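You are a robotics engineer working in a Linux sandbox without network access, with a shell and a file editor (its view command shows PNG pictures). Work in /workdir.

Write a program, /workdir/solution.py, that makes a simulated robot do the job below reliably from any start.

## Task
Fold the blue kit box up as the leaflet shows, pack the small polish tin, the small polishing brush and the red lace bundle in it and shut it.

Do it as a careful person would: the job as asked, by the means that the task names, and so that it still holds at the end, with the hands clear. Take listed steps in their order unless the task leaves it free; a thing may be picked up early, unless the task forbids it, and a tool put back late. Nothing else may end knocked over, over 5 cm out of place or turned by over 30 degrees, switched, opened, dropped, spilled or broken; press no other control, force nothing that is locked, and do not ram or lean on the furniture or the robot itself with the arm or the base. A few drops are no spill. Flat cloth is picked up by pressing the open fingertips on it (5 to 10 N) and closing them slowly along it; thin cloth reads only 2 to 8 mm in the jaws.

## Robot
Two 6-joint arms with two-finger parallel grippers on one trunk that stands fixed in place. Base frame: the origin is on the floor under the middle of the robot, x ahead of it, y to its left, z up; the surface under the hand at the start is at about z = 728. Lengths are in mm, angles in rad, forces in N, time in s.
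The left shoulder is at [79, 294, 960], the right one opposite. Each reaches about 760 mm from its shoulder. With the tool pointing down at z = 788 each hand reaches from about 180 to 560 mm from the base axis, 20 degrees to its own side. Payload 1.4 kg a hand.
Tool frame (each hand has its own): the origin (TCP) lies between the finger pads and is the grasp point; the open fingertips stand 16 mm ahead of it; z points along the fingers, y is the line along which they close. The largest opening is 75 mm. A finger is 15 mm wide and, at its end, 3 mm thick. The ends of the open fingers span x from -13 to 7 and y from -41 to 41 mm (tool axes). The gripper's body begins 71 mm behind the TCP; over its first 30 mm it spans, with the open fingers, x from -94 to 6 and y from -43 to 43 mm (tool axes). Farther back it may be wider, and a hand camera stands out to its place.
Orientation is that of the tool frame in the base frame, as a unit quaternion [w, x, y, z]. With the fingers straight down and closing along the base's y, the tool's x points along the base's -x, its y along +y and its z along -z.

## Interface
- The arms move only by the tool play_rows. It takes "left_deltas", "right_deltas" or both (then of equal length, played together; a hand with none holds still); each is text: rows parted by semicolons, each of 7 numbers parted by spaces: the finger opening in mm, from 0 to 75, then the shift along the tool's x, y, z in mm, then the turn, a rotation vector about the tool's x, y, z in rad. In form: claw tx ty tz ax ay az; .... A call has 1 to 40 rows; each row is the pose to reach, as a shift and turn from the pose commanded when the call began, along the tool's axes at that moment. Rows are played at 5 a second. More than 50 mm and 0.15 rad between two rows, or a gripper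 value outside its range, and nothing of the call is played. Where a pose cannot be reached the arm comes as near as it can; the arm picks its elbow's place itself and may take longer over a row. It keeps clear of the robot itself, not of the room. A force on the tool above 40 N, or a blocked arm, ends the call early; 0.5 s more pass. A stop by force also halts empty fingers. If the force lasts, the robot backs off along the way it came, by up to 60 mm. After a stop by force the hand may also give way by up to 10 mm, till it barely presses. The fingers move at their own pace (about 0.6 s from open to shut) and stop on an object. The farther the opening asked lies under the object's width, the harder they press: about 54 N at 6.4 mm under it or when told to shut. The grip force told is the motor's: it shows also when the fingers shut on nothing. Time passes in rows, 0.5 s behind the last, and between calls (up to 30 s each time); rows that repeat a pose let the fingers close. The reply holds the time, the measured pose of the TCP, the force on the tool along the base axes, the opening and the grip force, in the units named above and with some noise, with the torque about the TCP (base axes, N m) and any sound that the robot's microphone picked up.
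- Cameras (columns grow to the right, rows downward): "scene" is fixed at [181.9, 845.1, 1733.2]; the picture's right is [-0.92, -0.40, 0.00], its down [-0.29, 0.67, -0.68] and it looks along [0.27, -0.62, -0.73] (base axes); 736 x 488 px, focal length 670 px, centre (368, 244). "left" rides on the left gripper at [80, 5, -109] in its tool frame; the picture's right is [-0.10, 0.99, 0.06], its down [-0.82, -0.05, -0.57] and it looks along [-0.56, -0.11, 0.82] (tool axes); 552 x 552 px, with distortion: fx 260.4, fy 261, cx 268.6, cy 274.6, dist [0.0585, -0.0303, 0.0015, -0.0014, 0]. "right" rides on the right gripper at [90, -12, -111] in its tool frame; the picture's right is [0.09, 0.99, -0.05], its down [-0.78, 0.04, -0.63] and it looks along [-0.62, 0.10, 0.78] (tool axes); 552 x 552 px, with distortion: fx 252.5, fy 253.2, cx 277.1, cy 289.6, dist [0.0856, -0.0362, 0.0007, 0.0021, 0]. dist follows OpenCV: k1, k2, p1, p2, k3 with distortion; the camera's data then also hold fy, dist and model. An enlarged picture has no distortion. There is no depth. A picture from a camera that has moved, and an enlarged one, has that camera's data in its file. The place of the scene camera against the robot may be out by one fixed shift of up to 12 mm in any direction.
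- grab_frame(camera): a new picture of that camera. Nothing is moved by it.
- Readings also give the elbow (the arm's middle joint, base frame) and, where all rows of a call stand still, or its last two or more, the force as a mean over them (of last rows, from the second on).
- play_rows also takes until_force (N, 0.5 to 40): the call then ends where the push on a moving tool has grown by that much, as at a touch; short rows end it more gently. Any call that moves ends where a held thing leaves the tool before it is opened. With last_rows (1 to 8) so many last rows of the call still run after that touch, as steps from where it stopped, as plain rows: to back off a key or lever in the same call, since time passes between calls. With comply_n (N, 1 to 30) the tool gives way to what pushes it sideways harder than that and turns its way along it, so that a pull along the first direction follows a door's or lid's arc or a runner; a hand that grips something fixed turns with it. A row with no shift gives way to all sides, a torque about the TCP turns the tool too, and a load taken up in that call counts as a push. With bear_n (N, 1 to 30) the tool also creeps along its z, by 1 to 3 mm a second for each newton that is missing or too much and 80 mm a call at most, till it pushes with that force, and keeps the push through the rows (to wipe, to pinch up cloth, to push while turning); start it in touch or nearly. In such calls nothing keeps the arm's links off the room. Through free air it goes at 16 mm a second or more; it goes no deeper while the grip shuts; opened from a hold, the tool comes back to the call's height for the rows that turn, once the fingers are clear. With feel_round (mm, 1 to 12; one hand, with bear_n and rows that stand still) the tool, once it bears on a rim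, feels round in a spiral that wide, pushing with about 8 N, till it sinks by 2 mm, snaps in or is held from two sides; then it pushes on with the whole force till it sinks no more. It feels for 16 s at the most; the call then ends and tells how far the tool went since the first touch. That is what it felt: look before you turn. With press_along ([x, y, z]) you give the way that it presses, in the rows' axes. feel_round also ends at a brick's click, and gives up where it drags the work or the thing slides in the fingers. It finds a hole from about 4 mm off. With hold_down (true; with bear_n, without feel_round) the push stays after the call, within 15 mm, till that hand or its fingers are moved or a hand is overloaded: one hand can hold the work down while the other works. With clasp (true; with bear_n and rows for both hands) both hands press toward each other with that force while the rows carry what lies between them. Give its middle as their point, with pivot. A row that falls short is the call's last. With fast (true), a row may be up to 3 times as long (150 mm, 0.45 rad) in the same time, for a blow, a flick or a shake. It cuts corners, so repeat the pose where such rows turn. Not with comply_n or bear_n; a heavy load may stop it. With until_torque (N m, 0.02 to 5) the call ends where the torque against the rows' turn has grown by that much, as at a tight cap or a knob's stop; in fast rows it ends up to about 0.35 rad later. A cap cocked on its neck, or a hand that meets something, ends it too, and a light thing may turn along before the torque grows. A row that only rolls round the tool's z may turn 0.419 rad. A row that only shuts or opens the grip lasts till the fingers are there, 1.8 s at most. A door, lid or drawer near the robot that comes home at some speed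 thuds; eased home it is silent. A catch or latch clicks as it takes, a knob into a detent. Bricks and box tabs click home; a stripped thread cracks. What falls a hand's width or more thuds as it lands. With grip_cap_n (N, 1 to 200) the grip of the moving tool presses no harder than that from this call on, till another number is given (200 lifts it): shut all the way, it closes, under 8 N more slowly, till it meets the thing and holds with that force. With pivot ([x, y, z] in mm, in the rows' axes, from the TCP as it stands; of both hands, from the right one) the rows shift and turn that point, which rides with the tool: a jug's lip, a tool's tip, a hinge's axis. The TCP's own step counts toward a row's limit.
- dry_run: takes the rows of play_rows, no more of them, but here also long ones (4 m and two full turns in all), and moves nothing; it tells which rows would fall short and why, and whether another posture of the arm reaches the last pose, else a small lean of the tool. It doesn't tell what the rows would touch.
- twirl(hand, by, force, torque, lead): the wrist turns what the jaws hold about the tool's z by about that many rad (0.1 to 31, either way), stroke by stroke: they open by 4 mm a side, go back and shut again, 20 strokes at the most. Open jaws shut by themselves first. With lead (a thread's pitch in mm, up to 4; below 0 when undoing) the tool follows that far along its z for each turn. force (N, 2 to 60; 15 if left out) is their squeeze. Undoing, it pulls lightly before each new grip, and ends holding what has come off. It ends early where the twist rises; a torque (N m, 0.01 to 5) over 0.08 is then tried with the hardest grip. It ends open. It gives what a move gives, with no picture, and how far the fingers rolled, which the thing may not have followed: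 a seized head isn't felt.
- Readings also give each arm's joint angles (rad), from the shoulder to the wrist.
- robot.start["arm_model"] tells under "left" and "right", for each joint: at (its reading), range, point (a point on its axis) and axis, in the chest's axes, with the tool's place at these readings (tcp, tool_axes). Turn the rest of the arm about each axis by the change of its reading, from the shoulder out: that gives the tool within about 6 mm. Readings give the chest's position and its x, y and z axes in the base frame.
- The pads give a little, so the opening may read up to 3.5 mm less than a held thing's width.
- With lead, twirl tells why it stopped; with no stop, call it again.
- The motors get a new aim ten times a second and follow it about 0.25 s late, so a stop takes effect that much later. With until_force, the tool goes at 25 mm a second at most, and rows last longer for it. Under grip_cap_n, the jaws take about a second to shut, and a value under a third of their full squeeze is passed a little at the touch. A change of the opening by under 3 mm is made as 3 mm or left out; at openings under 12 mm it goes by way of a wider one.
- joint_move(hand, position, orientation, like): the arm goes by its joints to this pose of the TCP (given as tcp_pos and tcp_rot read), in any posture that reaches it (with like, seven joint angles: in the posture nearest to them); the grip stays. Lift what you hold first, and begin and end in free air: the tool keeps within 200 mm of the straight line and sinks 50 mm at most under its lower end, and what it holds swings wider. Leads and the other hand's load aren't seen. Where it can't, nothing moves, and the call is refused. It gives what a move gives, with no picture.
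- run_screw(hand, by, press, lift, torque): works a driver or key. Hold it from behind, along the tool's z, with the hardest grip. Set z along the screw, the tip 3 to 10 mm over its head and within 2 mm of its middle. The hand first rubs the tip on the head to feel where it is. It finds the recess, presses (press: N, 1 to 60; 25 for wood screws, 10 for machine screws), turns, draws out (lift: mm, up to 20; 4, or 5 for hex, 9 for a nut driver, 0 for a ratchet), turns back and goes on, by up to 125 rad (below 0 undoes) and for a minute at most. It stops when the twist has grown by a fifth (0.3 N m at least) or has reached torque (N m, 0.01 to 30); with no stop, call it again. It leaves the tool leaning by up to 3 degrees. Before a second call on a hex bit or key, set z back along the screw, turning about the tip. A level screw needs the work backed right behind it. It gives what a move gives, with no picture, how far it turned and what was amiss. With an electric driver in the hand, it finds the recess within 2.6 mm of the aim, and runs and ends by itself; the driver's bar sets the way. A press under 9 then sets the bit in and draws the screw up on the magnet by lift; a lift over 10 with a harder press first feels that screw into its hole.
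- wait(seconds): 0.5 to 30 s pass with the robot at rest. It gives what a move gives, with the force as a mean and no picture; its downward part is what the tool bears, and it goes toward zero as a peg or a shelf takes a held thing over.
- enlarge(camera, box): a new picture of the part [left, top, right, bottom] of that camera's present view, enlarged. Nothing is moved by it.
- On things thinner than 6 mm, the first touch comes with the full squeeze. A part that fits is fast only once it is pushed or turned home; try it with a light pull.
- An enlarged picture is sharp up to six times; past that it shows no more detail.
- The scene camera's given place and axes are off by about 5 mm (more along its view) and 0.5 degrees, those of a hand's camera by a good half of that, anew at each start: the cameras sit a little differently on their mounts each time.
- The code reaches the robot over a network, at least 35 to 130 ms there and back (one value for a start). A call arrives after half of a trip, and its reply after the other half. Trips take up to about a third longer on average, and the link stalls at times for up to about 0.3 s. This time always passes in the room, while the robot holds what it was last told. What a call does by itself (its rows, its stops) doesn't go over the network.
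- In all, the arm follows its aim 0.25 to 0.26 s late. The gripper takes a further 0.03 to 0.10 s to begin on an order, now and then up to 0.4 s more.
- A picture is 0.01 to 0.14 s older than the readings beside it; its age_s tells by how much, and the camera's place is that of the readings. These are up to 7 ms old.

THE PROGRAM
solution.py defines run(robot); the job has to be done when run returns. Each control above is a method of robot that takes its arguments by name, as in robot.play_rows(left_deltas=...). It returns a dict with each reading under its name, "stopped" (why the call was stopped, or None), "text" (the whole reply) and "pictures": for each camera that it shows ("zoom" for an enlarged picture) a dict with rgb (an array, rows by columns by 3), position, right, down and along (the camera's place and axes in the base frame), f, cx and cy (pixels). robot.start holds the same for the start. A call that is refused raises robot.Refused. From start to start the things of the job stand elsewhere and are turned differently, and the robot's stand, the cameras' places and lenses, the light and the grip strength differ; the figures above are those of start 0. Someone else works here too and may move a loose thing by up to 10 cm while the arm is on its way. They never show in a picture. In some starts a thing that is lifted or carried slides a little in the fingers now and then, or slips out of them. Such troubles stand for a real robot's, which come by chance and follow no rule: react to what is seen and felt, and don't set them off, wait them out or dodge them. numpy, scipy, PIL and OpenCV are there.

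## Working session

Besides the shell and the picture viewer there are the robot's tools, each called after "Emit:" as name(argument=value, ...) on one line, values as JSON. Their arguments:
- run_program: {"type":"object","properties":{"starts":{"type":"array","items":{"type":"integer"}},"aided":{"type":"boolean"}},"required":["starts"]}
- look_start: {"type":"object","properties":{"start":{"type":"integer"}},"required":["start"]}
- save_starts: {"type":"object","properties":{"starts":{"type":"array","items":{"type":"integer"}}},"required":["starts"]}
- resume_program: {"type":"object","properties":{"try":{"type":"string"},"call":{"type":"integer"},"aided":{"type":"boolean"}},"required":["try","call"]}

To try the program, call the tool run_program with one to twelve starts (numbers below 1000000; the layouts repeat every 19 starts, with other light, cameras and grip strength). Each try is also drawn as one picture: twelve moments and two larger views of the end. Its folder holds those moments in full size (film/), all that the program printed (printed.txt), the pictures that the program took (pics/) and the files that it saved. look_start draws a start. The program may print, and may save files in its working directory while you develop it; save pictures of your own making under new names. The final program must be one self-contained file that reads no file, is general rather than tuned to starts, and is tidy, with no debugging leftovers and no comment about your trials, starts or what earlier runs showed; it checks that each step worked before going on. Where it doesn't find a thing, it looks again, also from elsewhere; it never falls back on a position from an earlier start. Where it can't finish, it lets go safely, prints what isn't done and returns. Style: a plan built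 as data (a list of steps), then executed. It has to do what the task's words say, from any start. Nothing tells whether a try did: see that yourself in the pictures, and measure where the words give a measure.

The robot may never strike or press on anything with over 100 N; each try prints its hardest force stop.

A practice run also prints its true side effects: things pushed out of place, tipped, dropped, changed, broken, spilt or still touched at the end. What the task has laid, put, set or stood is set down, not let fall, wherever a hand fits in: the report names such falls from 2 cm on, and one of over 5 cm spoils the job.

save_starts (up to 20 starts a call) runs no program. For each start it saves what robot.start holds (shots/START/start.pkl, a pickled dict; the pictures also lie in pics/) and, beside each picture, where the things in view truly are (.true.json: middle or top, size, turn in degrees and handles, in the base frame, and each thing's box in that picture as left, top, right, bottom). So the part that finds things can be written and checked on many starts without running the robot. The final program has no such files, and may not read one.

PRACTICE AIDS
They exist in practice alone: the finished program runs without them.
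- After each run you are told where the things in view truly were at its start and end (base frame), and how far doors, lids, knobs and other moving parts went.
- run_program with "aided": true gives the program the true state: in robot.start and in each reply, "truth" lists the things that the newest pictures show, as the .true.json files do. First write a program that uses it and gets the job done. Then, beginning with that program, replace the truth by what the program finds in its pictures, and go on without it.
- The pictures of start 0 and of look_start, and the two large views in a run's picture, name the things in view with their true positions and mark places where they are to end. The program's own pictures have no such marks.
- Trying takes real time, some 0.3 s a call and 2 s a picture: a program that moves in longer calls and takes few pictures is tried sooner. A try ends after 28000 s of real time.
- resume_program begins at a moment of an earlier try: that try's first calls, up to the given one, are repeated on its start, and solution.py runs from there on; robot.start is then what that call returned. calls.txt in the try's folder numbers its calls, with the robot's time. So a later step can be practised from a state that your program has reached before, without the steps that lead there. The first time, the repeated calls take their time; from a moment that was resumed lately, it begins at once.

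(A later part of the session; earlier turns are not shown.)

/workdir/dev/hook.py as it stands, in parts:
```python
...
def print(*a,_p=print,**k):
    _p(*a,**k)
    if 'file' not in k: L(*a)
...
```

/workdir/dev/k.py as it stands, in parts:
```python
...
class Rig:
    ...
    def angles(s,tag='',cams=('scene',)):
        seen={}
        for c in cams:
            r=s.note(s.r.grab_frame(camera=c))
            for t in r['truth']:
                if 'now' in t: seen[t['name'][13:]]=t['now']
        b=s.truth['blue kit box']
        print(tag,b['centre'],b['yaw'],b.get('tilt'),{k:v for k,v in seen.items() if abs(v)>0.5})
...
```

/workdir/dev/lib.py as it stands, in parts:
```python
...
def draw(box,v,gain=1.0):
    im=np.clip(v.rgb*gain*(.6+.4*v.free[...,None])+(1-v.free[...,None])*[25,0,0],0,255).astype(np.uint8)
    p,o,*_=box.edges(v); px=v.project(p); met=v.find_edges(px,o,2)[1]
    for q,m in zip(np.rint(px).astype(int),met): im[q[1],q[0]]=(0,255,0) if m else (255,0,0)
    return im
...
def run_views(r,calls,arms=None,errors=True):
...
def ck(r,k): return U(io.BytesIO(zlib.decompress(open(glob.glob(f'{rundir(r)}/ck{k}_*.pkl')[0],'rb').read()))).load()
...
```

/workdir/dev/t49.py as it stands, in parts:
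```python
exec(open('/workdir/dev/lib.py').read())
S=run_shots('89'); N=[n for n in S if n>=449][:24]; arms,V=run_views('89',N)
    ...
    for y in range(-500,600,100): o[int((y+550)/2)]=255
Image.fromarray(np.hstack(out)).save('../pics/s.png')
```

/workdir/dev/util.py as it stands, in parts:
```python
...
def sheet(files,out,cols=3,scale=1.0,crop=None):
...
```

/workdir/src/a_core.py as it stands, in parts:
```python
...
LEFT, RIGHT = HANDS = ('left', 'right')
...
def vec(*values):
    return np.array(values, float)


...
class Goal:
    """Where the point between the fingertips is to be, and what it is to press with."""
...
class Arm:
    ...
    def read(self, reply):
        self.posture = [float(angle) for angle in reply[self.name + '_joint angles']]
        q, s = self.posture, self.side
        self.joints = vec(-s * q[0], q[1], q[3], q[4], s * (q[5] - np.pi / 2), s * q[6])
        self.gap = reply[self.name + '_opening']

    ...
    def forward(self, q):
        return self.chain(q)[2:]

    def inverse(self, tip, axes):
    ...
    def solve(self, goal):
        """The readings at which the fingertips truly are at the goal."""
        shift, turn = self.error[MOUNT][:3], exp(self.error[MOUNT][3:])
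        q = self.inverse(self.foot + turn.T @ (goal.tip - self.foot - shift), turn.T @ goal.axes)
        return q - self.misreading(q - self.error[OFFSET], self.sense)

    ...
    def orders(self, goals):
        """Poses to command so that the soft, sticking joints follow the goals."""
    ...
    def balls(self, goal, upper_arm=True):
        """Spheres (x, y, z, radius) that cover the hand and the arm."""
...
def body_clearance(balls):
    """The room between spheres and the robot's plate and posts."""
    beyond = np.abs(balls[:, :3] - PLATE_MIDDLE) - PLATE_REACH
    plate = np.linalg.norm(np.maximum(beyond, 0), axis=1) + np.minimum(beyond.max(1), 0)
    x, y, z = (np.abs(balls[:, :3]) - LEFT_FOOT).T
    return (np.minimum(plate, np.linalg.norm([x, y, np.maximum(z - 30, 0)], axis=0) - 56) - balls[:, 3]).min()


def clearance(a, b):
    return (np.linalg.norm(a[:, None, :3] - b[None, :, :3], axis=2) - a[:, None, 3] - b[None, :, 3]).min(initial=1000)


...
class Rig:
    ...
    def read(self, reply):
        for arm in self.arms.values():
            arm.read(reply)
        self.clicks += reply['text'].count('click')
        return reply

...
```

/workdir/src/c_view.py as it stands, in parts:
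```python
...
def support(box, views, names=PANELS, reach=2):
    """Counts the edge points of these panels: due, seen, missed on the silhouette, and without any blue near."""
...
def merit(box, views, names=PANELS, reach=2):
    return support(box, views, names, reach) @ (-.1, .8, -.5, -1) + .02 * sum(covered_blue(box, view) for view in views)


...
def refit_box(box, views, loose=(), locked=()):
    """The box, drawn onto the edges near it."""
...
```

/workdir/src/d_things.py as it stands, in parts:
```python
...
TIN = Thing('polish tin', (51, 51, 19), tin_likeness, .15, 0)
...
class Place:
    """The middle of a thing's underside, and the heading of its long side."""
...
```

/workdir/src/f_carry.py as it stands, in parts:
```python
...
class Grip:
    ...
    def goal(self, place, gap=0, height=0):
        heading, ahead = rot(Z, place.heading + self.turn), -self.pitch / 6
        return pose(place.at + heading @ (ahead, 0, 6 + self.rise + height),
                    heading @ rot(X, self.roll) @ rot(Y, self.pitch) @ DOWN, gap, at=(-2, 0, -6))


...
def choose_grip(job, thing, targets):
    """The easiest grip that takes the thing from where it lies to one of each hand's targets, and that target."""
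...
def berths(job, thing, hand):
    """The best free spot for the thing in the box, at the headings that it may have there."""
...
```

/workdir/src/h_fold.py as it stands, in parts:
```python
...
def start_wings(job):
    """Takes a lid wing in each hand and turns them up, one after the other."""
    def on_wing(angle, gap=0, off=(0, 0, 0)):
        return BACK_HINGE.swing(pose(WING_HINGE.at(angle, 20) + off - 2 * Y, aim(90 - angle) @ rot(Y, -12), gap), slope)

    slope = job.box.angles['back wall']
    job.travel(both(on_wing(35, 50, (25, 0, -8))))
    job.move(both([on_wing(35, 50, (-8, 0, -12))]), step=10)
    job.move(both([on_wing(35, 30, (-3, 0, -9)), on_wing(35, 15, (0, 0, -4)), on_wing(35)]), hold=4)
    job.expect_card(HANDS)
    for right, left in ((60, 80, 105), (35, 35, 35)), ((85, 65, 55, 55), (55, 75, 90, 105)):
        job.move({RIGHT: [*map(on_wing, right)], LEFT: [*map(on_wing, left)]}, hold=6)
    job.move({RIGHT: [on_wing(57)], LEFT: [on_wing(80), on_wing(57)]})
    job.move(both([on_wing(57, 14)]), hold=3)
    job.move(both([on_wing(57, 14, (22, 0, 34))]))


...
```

```bash
cd /workdir/dev; cat > t50.py <<'EOF'
exec(open('/workdir/dev/lib.py').read())
job=ck('93.320',21); print(job.places); arm=job.arms[LEFT]
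grip,t=choose_grip(job,TIN,{h:berths(job,TIN,h) for h in HANDS}); print(grip)
p=Place(vec(240,429,job.box.origin[2]),job.places[TIN].heading)
for g in grip.goal(p,75,50),grip.goal(p,75),replace(grip.goal(p,75,-10),force=-1.5*Z):
    arm.goal=grip.goal(p,75,65); o=arm.orders([g])[0]
    for name,h in ('true',g),('read',Goal(*arm.forward(arm.solve(g)),75)),('order',o):
        b=arm.balls(h,False); c=np.array([body_clearance(x[None]) for x in b]); print(name,h.tip,'%.0f'%c.min(),c.argmin(),b[c.argmin()],arm.inverse(h.tip,h.axes),'cam',b[4],'%.0f'%c[4],'upper %.0f'%clearance(b[:19],arm.balls(h)[-4:]))
arms,V=run_views('93.316',[426,427,429,430]); b=V[0].box; b.angles.update({'back wall':38,'lid':10,'flap':62}); b=refit_box(b,V)
sheet([draw(b,v,1.2) for v in V[:2]],'../pics/s.png',2); print(b.angles['flap'],b.angles['lid'])
names=['flap']
for b.angles['flap'] in range(40,125,6): print(b.angles['flap'],support(b,V,names,3),'%.0f'%merit(b,V,names,3))
EOF
python3 t50.py
```

```text
{Thing(name='polishing brush', size=(86, 30, 22), likeness=<function brush_likeness at 0x7f429492a340>, least=0.12, column=55): Place(at=array([405. , 398. , 732.4]), heading=np.int64(4), boxed=False), Thing(name='polish tin', size=(51, 51, 19), likeness=<function tin_likeness at 0x7f429492a160>, least=0.15, column=0): Place(at=array([238. , 424. , 732.4]), heading=np.int64(-8), boxed=False), Thing(name='lace bundle', size=(80, 27, 18), likeness=<function laces_likeness at 0x7f429492a3e0>, least=0.3, column=55): Place(at=array([ 394. , -280. ,  732.4]), heading=np.int64(16), boxed=False)}
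Grip(hand='left', turn=90, pitch=0, roll=0, rise=2.0)
true [239.7 427.  783.2] 46 6 [200.3 444.7 814.2  14. ] [ 0.7  0.2  2.4  0.5 -0.   0.7] cam [227.2 337.9 917.2  24. ] 80 upper 128
read [227.4 412.9 783.5] 32 6 [189.7 435.4 813.4  14. ] [ 0.8  0.2  2.4  0.6 -0.1  0.6] cam [213.4 337.4 925.5  24. ] 77 upper 111
order [223.6 408.8 778. ] 27 6 [186.4 431.5 808.4  14. ] [ 0.8  0.3  2.4  0.6 -0.   0.6] cam [212.4 334.3 920.8  24. ] 72 upper 113
true [239.7 427.  733.2] 46 6 [200.3 444.7 764.2  14. ] [ 0.7  0.4  2.4  0.3 -0.   0.7] cam [227.2 337.9 867.2  24. ] 57 upper 135
read [227.1 413.4 733.8] 32 6 [189.2 435.9 763.7  14. ] [ 0.8  0.4  2.4  0.4 -0.1  0.6] cam [212.9 337.7 875.6  24. ] 46 upper 135
order [221.6 409.  728.8] 26 6 [184.4 431.7 759.2  14. ] [ 0.8  0.4  2.4  0.4 -0.   0.6] cam [209.9 334.4 871.5  24. ] 42 upper 133
true [239.7 427.  723.2] 46 9 [212.1 446.  814.2  25. ] [ 0.7  0.4  2.4  0.3 -0.   0.7] cam [227.2 337.9 857.2  24. ] 56 upper 136
read [226.8 413.8 723.8] 34 6 [188.9 436.2 753.7  14. ] [ 0.8  0.5  2.4  0.3 -0.1  0.6] cam [212.6 338.  865.6  24. ] 43 upper 135
order [220.3 411.1 717.7] 29 7 [186.7 449.2 776.8  22. ] [ 0.8  0.5  2.4  0.3 -0.   0.6] cam [208.3 335.6 859.9  24. ] 37 upper 134
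62.18869877883714 11.404884450742857
40 [82.  4. 78. 76.] 1787
46 [80.  5. 75. 74.] 1802
52 [77.  6. 71. 72.] 1819
58 [70. 29. 41. 63.] 1874
64 [53. 44.  9.  3.] 1976
70 [29. 14. 15.  0.] 1964
76 [124.  62.  34.   3.] 1978
82 [174.  70.  19.  26.] 1963
88 [181.  71.  16.  29.] 1961
94 [167.  70.  17.  30.] 1960
100 [144.  68.  15.  26.] 1966
106 [116.  68.  12.  21.] 1976
112 [110.  70.  12.  20.] 1981
118 [108.  75.   7.  15.] 1993
124 [105.  77.   3.  10.] 2003
```

View /workdir/pics/s.png

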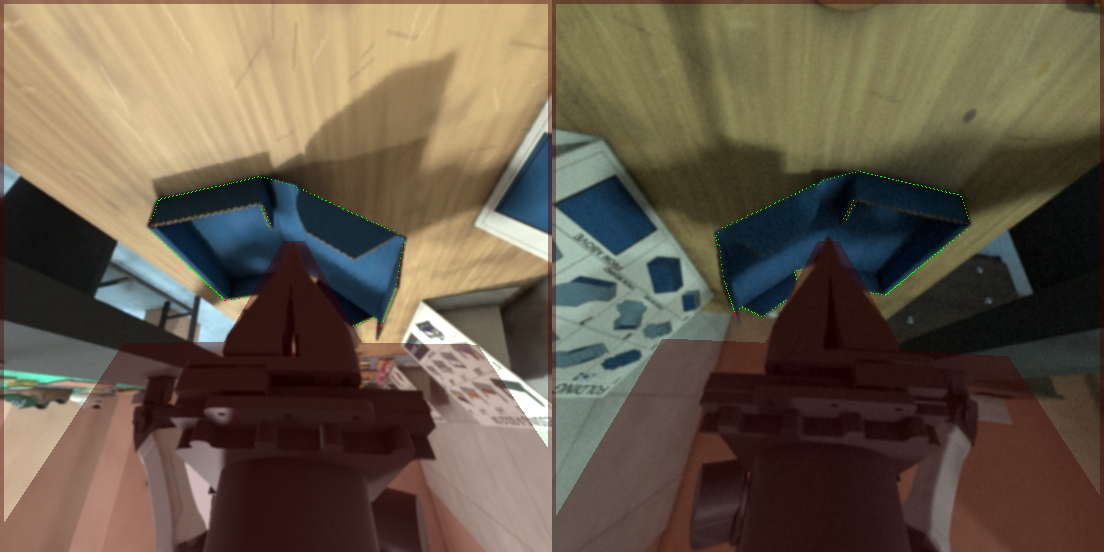

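```bash
cd /workdir && ls bak && wc -l src/*
```

```text
a
b
c
d
e
f
g
   351 src/a_core.py
   149 src/b_box.py
   320 src/c_view.py
   208 src/d_things.py
   211 src/e_job.py
   196 src/f_carry.py
   198 src/g_prepare.py
   275 src/h_fold.py
   101 src/i_shut.py
   100 src/z_plan.py
  2109 total
```

```bash
cd /workdir && cat src/a_core.py
```

```text
"""Folds a flat mailer box, packs three shoe-care things in it and shuts it."""
from collections import Counter
from contextlib import contextmanager, suppress
from dataclasses import dataclass, field, replace
from itertools import product

import cv2
import numpy as np
from scipy.linalg import block_diag
from scipy.spatial.transform import Rotation

LEFT, RIGHT = HANDS = ('left', 'right')
OTHER = {LEFT: RIGHT, RIGHT: LEFT}
SIDE = {LEFT: 1.0, RIGHT: -1.0}
X, Y, Z = np.eye(3)


class Failed(Exception):
    """A step did not have the effect that it should have."""


class Slipped(Failed):
    """A move ended because something has left the jaws."""


# ---------------------------------------------------------------- geometry

def vec(*values):
    return np.array(values, float)


def unit(v):
    return np.asarray(v, float) / np.linalg.norm(v)


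def exp(turn):
    return cv2.Rodrigues(np.asarray(turn, float))[0]


def log(matrix):
    return Rotation.from_matrix(matrix).as_rotvec()


def rot(axis, degrees):
    return exp(unit(axis) * np.radians(degrees))


def wrap(degrees):
    return (degrees + 180) % 360 - 180


def limit(v, size):
    return v * min(1.0, size / (np.linalg.norm(v) + 1e-9))


# -------------------------------------------------------------------- arms

LEFT_FOOT = vec(60, 300, 960)
PLATE_MIDDLE, PLATE_REACH = vec(0, 0, 808), vec(148, 416, 41)      # the plate that the arms' posts stand on
TIP = 16.0                                  # from the TCP to the fingertips
CAMERA = vec(85, 0, -126)                   # from the fingertips, in tool axes
WRIST_TO_TIP = vec(44, 0, 166.3 + TIP)
DOWN = np.diag([-1.0, 1.0, -1.0])
STIFFNESS = vec(80, 80, 80, 10, 10, 10) * 1e3               # N mm / rad
FRICTION = vec([6.5, 21, 10, 13, 10, 11], [5.5, 21, 17, 13, 11, 11]) * 1e-3
JOINT_LOW = vec(-2.0, -1.5, 0.38, -1.53, -1.53, -2.05)
JOINT_HIGH = vec(2.0, 2.0, 3.04, 1.53, 1.53, 2.05)

# What parts the readings from the true pose, and the spread of each part.
OFFSET, LASH, SAG, GAIN, MOUNT, LENS = (slice(i, i + 6) for i in range(0, 36, 6))
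ERROR_SPREAD = np.r_[[.03] * 6, [.001] * 6, .002, .002, .002, .015, .015, .02, [.012] * 6,
                     8, 8, 8, .008, .008, .008, 2.5, 2.5, 2.5, .005, .005, .005]
ERROR_MEAN = np.r_[[0] * 6, -.0026, -.001, 0, -.0005, -.001, -.001, [0] * 24]


@dataclass
class Goal:
    """Where the point between the fingertips is to be, and what it is to press with."""
    tip: np.ndarray
    axes: np.ndarray
    gap: float
    force: np.ndarray = field(default_factory=lambda: np.zeros(3))

    @property
    def tcp(self):
        return self.tip - TIP * self.axes[:, 2]

    def steps_to(self, other, step, turn):
        return 1 + int(max(np.linalg.norm(other.tip - self.tip) / step, np.linalg.norm(other.force - self.force) / 2,
                           np.linalg.norm(log(self.axes.T @ other.axes)) / turn))

    def towards(self, other, share):
        return Goal(self.tip + (other.tip - self.tip) * share,
                    self.axes @ exp(log(self.axes.T @ other.axes) * share), other.gap,
                    self.force + (other.force - self.force) * share)

    def shifted(self, by=0):
        return replace(self, tip=self.tip + by, force=np.zeros(3))

    def drawn_back(self, by):
        return self.shifted(-by * self.axes[:, 2])

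    def raised_to(self, level):
        return self.shifted(Z * max(0, level - self.tip[2]))


class Arm:
    """One arm's kinematics, its calibration and what it was last told."""

    def __init__(self, name, reply):
        self.name, self.side = name, SIDE[name]
        self.foot = LEFT_FOOT * (1, self.side, 1)
        self.error = ERROR_MEAN.copy()
        self.friction = FRICTION.copy()
        self.sense = np.zeros(6)
        self.read(reply)
        self.command = Goal(*self.forward(self.joints), self.gap)
        self.goal = Goal(*self.pose(), float(np.clip(self.gap, 0, 75)))

    def read(self, reply):
        self.posture = [float(angle) for angle in reply[self.name + '_joint angles']]
        q, s = self.posture, self.side
        self.joints = vec(-s * q[0], q[1], q[3], q[4], s * (q[5] - np.pi / 2), s * q[6])
        self.gap = reply[self.name + '_opening']

    def chain(self, q):
        """A point on each joint's axis, the axes, and the pose of the fingertips."""
        swing = exp(Z * q[0])
        shoulder = self.foot + swing @ vec(20, 0, 0)
        elbow = shoulder + swing @ exp(Y * q[1]) @ vec(0, 0, 264)
        cuff = elbow + swing @ exp(Y * (q[1] + q[2] - np.pi / 2)) @ vec(245, 0, 60)
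        pitch = swing @ exp(Y * (q[1] + q[2] + q[3] - np.pi))
        wrist = cuff - 74 * pitch[:, 2]
        axes = pitch @ exp(X * q[4]) @ exp(Z * q[5]) @ DOWN
        return (np.array([self.foot, shoulder, elbow, cuff, wrist, wrist]),
                np.array([Z, swing[:, 1], swing[:, 1], swing[:, 1], pitch[:, 0], -axes[:, 2]]),
                wrist + axes @ WRIST_TO_TIP, axes)

    def forward(self, q):
        return self.chain(q)[2:]

    def inverse(self, tip, axes):
        wrist = tip - axes @ WRIST_TO_TIP - self.foot
        swing = np.arctan2(wrist[1], wrist[0])
        back = exp(-Z * swing)
        m = back @ axes @ DOWN
        pitch = np.arctan2(m[0, 2], m[2, 2])
        x, _, z = back @ wrist + exp(Y * pitch) @ vec(0, 0, 74) - vec(20, 0, 0)
        upper, fore = 264, np.hypot(245, 60)
        bend = np.arccos(np.clip((x * x + z * z - upper ** 2 - fore ** 2) / (2 * upper * fore), -1, 1))
        lift = np.arctan2(x, z) - np.arctan2(fore * np.sin(bend), upper + fore * np.cos(bend))
        elbow = bend + np.arctan2(60, 245)
        return vec(swing, lift, elbow, pitch + np.pi - lift - elbow,
                   -np.arcsin(np.clip(m[1, 2], -1, 1)), np.arctan2(m[1, 0], m[1, 1]))

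    def jacobian(self, q):
        points, directions, tip, _ = self.chain(q)
        return np.cross(directions, tip - points).T

    def causes(self, q, sense):
        """What each joint's misreading grows with: nothing, direction, load and angle."""
        p, directions, _, axes = self.chain(q)
        masses = [(1, 1.47, (p[1] + p[2]) / 2), (2, .98, (p[2] + p[3]) / 2), (3, .47, p[4]),
                  (4, .4, p[4]), (5, .7, p[4] + axes @ vec(10, 0, 85))]
        load = sum((np.cross(at - p, -.00981 * kg * Z) * directions).sum(1) * (np.arange(6) <= link)
                   for link, kg, at in masses)
        return np.array([np.ones(6), sense, load, q - vec(-.6 * self.side, .6, 1.6, .5, 0, 0)])

    def misreading(self, q, sense):
        return (self.causes(q, sense) * self.error[:24].reshape(4, 6)).sum(0)

    def pose(self, q=None, sense=None):
        """The true pose of the fingertips at these readings (the latest, if none are given)."""
        q, sense = (self.joints, self.sense) if q is None else (q, sense)
        tip, axes = self.forward(q + self.misreading(q, sense))
        shift, turn = self.error[MOUNT][:3], exp(self.error[MOUNT][3:])
        return self.foot + shift + turn @ (tip - self.foot), turn @ axes

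    def sensitivity(self, q, sense, point):
        """How a point on the hand shifts and turns with each of the errors."""
        points, directions, _, axes = self.chain(q)
        joints, one, none = np.c_[np.cross(directions, point - points), directions].T, np.eye(3), np.zeros((3, 3))
        return np.hstack([joints * cause for cause in self.causes(q, sense)]
                         + [np.block([[one, np.cross(one, point - self.foot).T, axes, none], [none, one, none, axes]])])

    def solve(self, goal):
        """The readings at which the fingertips truly are at the goal."""
        shift, turn = self.error[MOUNT][:3], exp(self.error[MOUNT][3:])
        q = self.inverse(self.foot + turn.T @ (goal.tip - self.foot - shift), turn.T @ goal.axes)
        return q - self.misreading(q - self.error[OFFSET], self.sense)

    def body_room(self, goal):
        """The room left to the robot's body, truly and by the readings."""
        read = Goal(*self.forward(self.solve(goal)), goal.gap)
        return body_clearance(np.r_[self.balls(goal, upper_arm=False), self.balls(read, upper_arm=False)])

    def strain(self, goal):
        """0 where the goal is reached with ease; grows as joints near their ends or the hand the robot's body."""
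        q = self.solve(goal)
        return (100 * np.maximum(np.maximum(q - JOINT_HIGH, JOINT_LOW - q) + (0, 0, .15, .06, .06, .06), 0).sum()
                + max(13 - self.body_room(goal), 0))

    def leaned(self, goal):
        """The goal, with the hand leaning back as far as the wrist needs it to."""
        for _ in range(12):
            q = self.solve(goal)
            if q[3] < JOINT_HIGH[3] - .05 and q[2] > JOINT_LOW[2] + .1:
                break
            goal = replace(goal, axes=rot(exp(Z * q[0]) @ Y, -3) @ goal.axes)
        return goal

    def eased(self, goal):
        """A goal in free air, leaned and moved out from the robot's body as far as is needed."""
        outward = unit((max(goal.tip[0] - self.foot[0], 1), goal.tip[1] - np.clip(goal.tip[1], -330, 330), 0))
        for shift in range(0, 200, 5):
            free = self.leaned(replace(goal, tip=goal.tip + shift * outward))
            if self.body_room(free) > 13:
                break
        return free

    def compliance(self):
        """How far the fingertips give way to a force."""
        j = self.jacobian(self.joints)
        return j / STIFFNESS @ j.T

    def lag(self):
        return self.goal.tip - self.pose()[0]

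    def orders(self, goals):
        """Poses to command so that the soft, sticking joints follow the goals."""
        last, out = self.solve(self.goal), []
        for goal in goals:
            q = self.solve(goal)
            self.sense = np.clip(self.sense + (q - last) / .002, -1, 1)
            last = q = self.solve(goal)
            lead = (self.friction[0] * (1 + self.sense) - self.friction[1] * (1 - self.sense)) / 2
            order = q + lead + goal.force @ self.jacobian(q) / STIFFNESS
            out.append(Goal(*self.forward(np.clip(order, JOINT_LOW, JOINT_HIGH)), goal.gap))
        return out

    def rows(self, orders):
        origin, axes = self.command.tcp, self.command.axes
        rows = [(np.clip(order.gap, 0, 75), *(order.tcp - origin) @ axes, *log(axes.T @ order.axes))
                for order in orders]
        return ';'.join(' '.join(f'{v:.5f}' for v in row) for row in rows)

    def learn_friction(self):
        """After a free move: how far each joint came to rest short of its order."""
        short = (self.inverse(self.command.tip, self.command.axes) - self.joints) * self.sense
        for j in np.flatnonzero(np.abs(self.sense) == 1):
            way = int(self.sense[j] < 0)
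            self.friction[way, j] += .3 * np.clip(short[j] - self.friction[way, j], -.006, .006)

    def balls(self, goal, upper_arm=True):
        """Spheres (x, y, z, radius) that cover the hand and the arm."""
        half = goal.gap / 2
        local = [(-44, 0, -131, 35), (-44, 0, -181, 36), (20, 0, -124, 12), (55, 0, -131, 12), (90, 0, -134, 24)]
        for s in (1, -1):
            local += [(-3, s * (half + 2), -8, 8), (-12, s * (half + 4), -31, 14), (-25, s * (half + 4), -61, 22),
                      (-80, s * (half + 6), -76, 14), (-15, s * 30, -91, 25), (-70, s * 30, -91, 25)]
        local = np.array(local)
        p, directions = self.chain(self.inverse(goal.tip, goal.axes))[:2]
        links = [p[4] + 60 * directions[4], (p[3] + p[4]) / 2, *np.linspace(p[3], p[2], 7)]
        balls = np.r_[np.c_[local[:, :3] @ goal.axes.T + goal.tip, local[:, 3]], np.c_[links, [36] * 9]]
        return np.r_[balls, np.c_[np.linspace(p[2], p[1], 6)[:4], [48] * 4]] if upper_arm else balls


def body_clearance(balls):
    """The room between spheres and the robot's plate and posts."""
    beyond = np.abs(balls[:, :3] - PLATE_MIDDLE) - PLATE_REACH
    plate = np.linalg.norm(np.maximum(beyond, 0), axis=1) + np.minimum(beyond.max(1), 0)
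    x, y, z = (np.abs(balls[:, :3]) - LEFT_FOOT).T
    return (np.minimum(plate, np.linalg.norm([x, y, np.maximum(z - 30, 0)], axis=0) - 56) - balls[:, 3]).min()


def clearance(a, b):
    return (np.linalg.norm(a[:, None, :3] - b[None, :, :3], axis=2) - a[:, None, 3] - b[None, :, 3]).min(initial=1000)


def subdivide(starts, paths, step, turn):
    """Cuts the hands' paths into short steps, as many for one hand as for the other."""
    fine = {hand: [starts[hand]] for hand in paths}
    for i in range(max(map(len, paths.values()))):
        legs = {hand: (fine[hand][-1], path[min(i, len(path) - 1)]) for hand, path in paths.items()}
        count = max(a.steps_to(b, step, turn) for a, b in legs.values())
        for hand, (a, b) in legs.items():
            fine[hand] += [a.towards(b, (k + 1) / count) for k in range(count)]
    return {hand: path[1:] for hand, path in fine.items()}


class Rig:
    """Moves both arms in true base-frame coordinates."""

    def __init__(self, robot):
        self.robot = robot
        self.arms = {hand: Arm(hand, robot.start) for hand in HANDS}
        self.clicks = 0

    def read(self, reply):
        for arm in self.arms.values():
            arm.read(reply)
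        self.clicks += reply['text'].count('click')
        return reply

    def wait(self, seconds):
        self.read(self.robot.wait(seconds=seconds))

    def move(self, paths, step=20, turn=.08, hold=1):
        """Takes each hand through its list of goals; the hands keep in step."""
        orders = {}
        for hand, path in subdivide({hand: arm.goal for hand, arm in self.arms.items()}, paths, step, turn).items():
            orders[hand] = self.arms[hand].orders(path)
            orders[hand] += orders[hand][-1:] * hold
            self.arms[hand].goal = path[-1]
        rows = subdivide({hand: arm.command for hand, arm in self.arms.items()}, orders, 46, .145)
        for first in range(0, max(map(len, rows.values())), 40):
            self.play({hand: rows[hand][first:first + 40] for hand in rows})

    def play(self, rows):
        reply = self.read(self.robot.play_rows(**{hand + '_deltas': self.arms[hand].rows(rows[hand]) for hand in rows}))
        short = [line for line in reply['text'].splitlines() if 'out of reach' in line]
        for hand, path in rows.items():
            self.arms[hand].command = path[-1]
        if reply['stopped'] or short:
            for arm in self.arms.values():
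                arm.command = Goal(*arm.forward(arm.joints), arm.goal.gap)
                arm.goal = Goal(*arm.pose(), arm.goal.gap)
            self.realign()
            why = reply['stopped'] or short[0]
            raise (Slipped if 'left the tool' in why else Failed)(f'a move was cut short ({why})')

    def travel(self, goals, level, hold=2):
        """Takes the hands up to a level, across with the wrists turning the way they can, and down to the goals."""
        starts, ways = {}, {}
        for hand, goal in goals.items():
            arm = self.arms[hand]
            start, end = (arm.eased(g.raised_to(level)) for g in (arm.goal, goal))
            postures = np.linspace(arm.inverse(start.tip, start.axes), arm.inverse(end.tip, end.axes), 4)[1:]
            starts[hand] = start
            ways[hand] = [arm.eased(Goal(tip, arm.forward(q)[1], end.gap))
                          for tip, q in zip(np.linspace(start.tip, end.tip, 4)[1:], postures)]
        self.move({hand: [starts[hand], *map(self.arms[hand].eased, way), goals[hand]]
                   for hand, way in subdivide(starts, ways, 28, .12).items()}, step=28, turn=.12, hold=hold)

    def realign(self):
        """After a stop the commanded poses are known only roughly; joint moves set them afresh."""
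        for hand, arm in self.arms.items():
            orientation = np.roll(Rotation.from_matrix(arm.command.axes).as_quat(), 1)
            with suppress(self.robot.Refused):
                self.read(self.robot.joint_move(hand=hand, position=arm.command.tcp.tolist(),
                                                orientation=orientation.tolist(), like=arm.posture))
```

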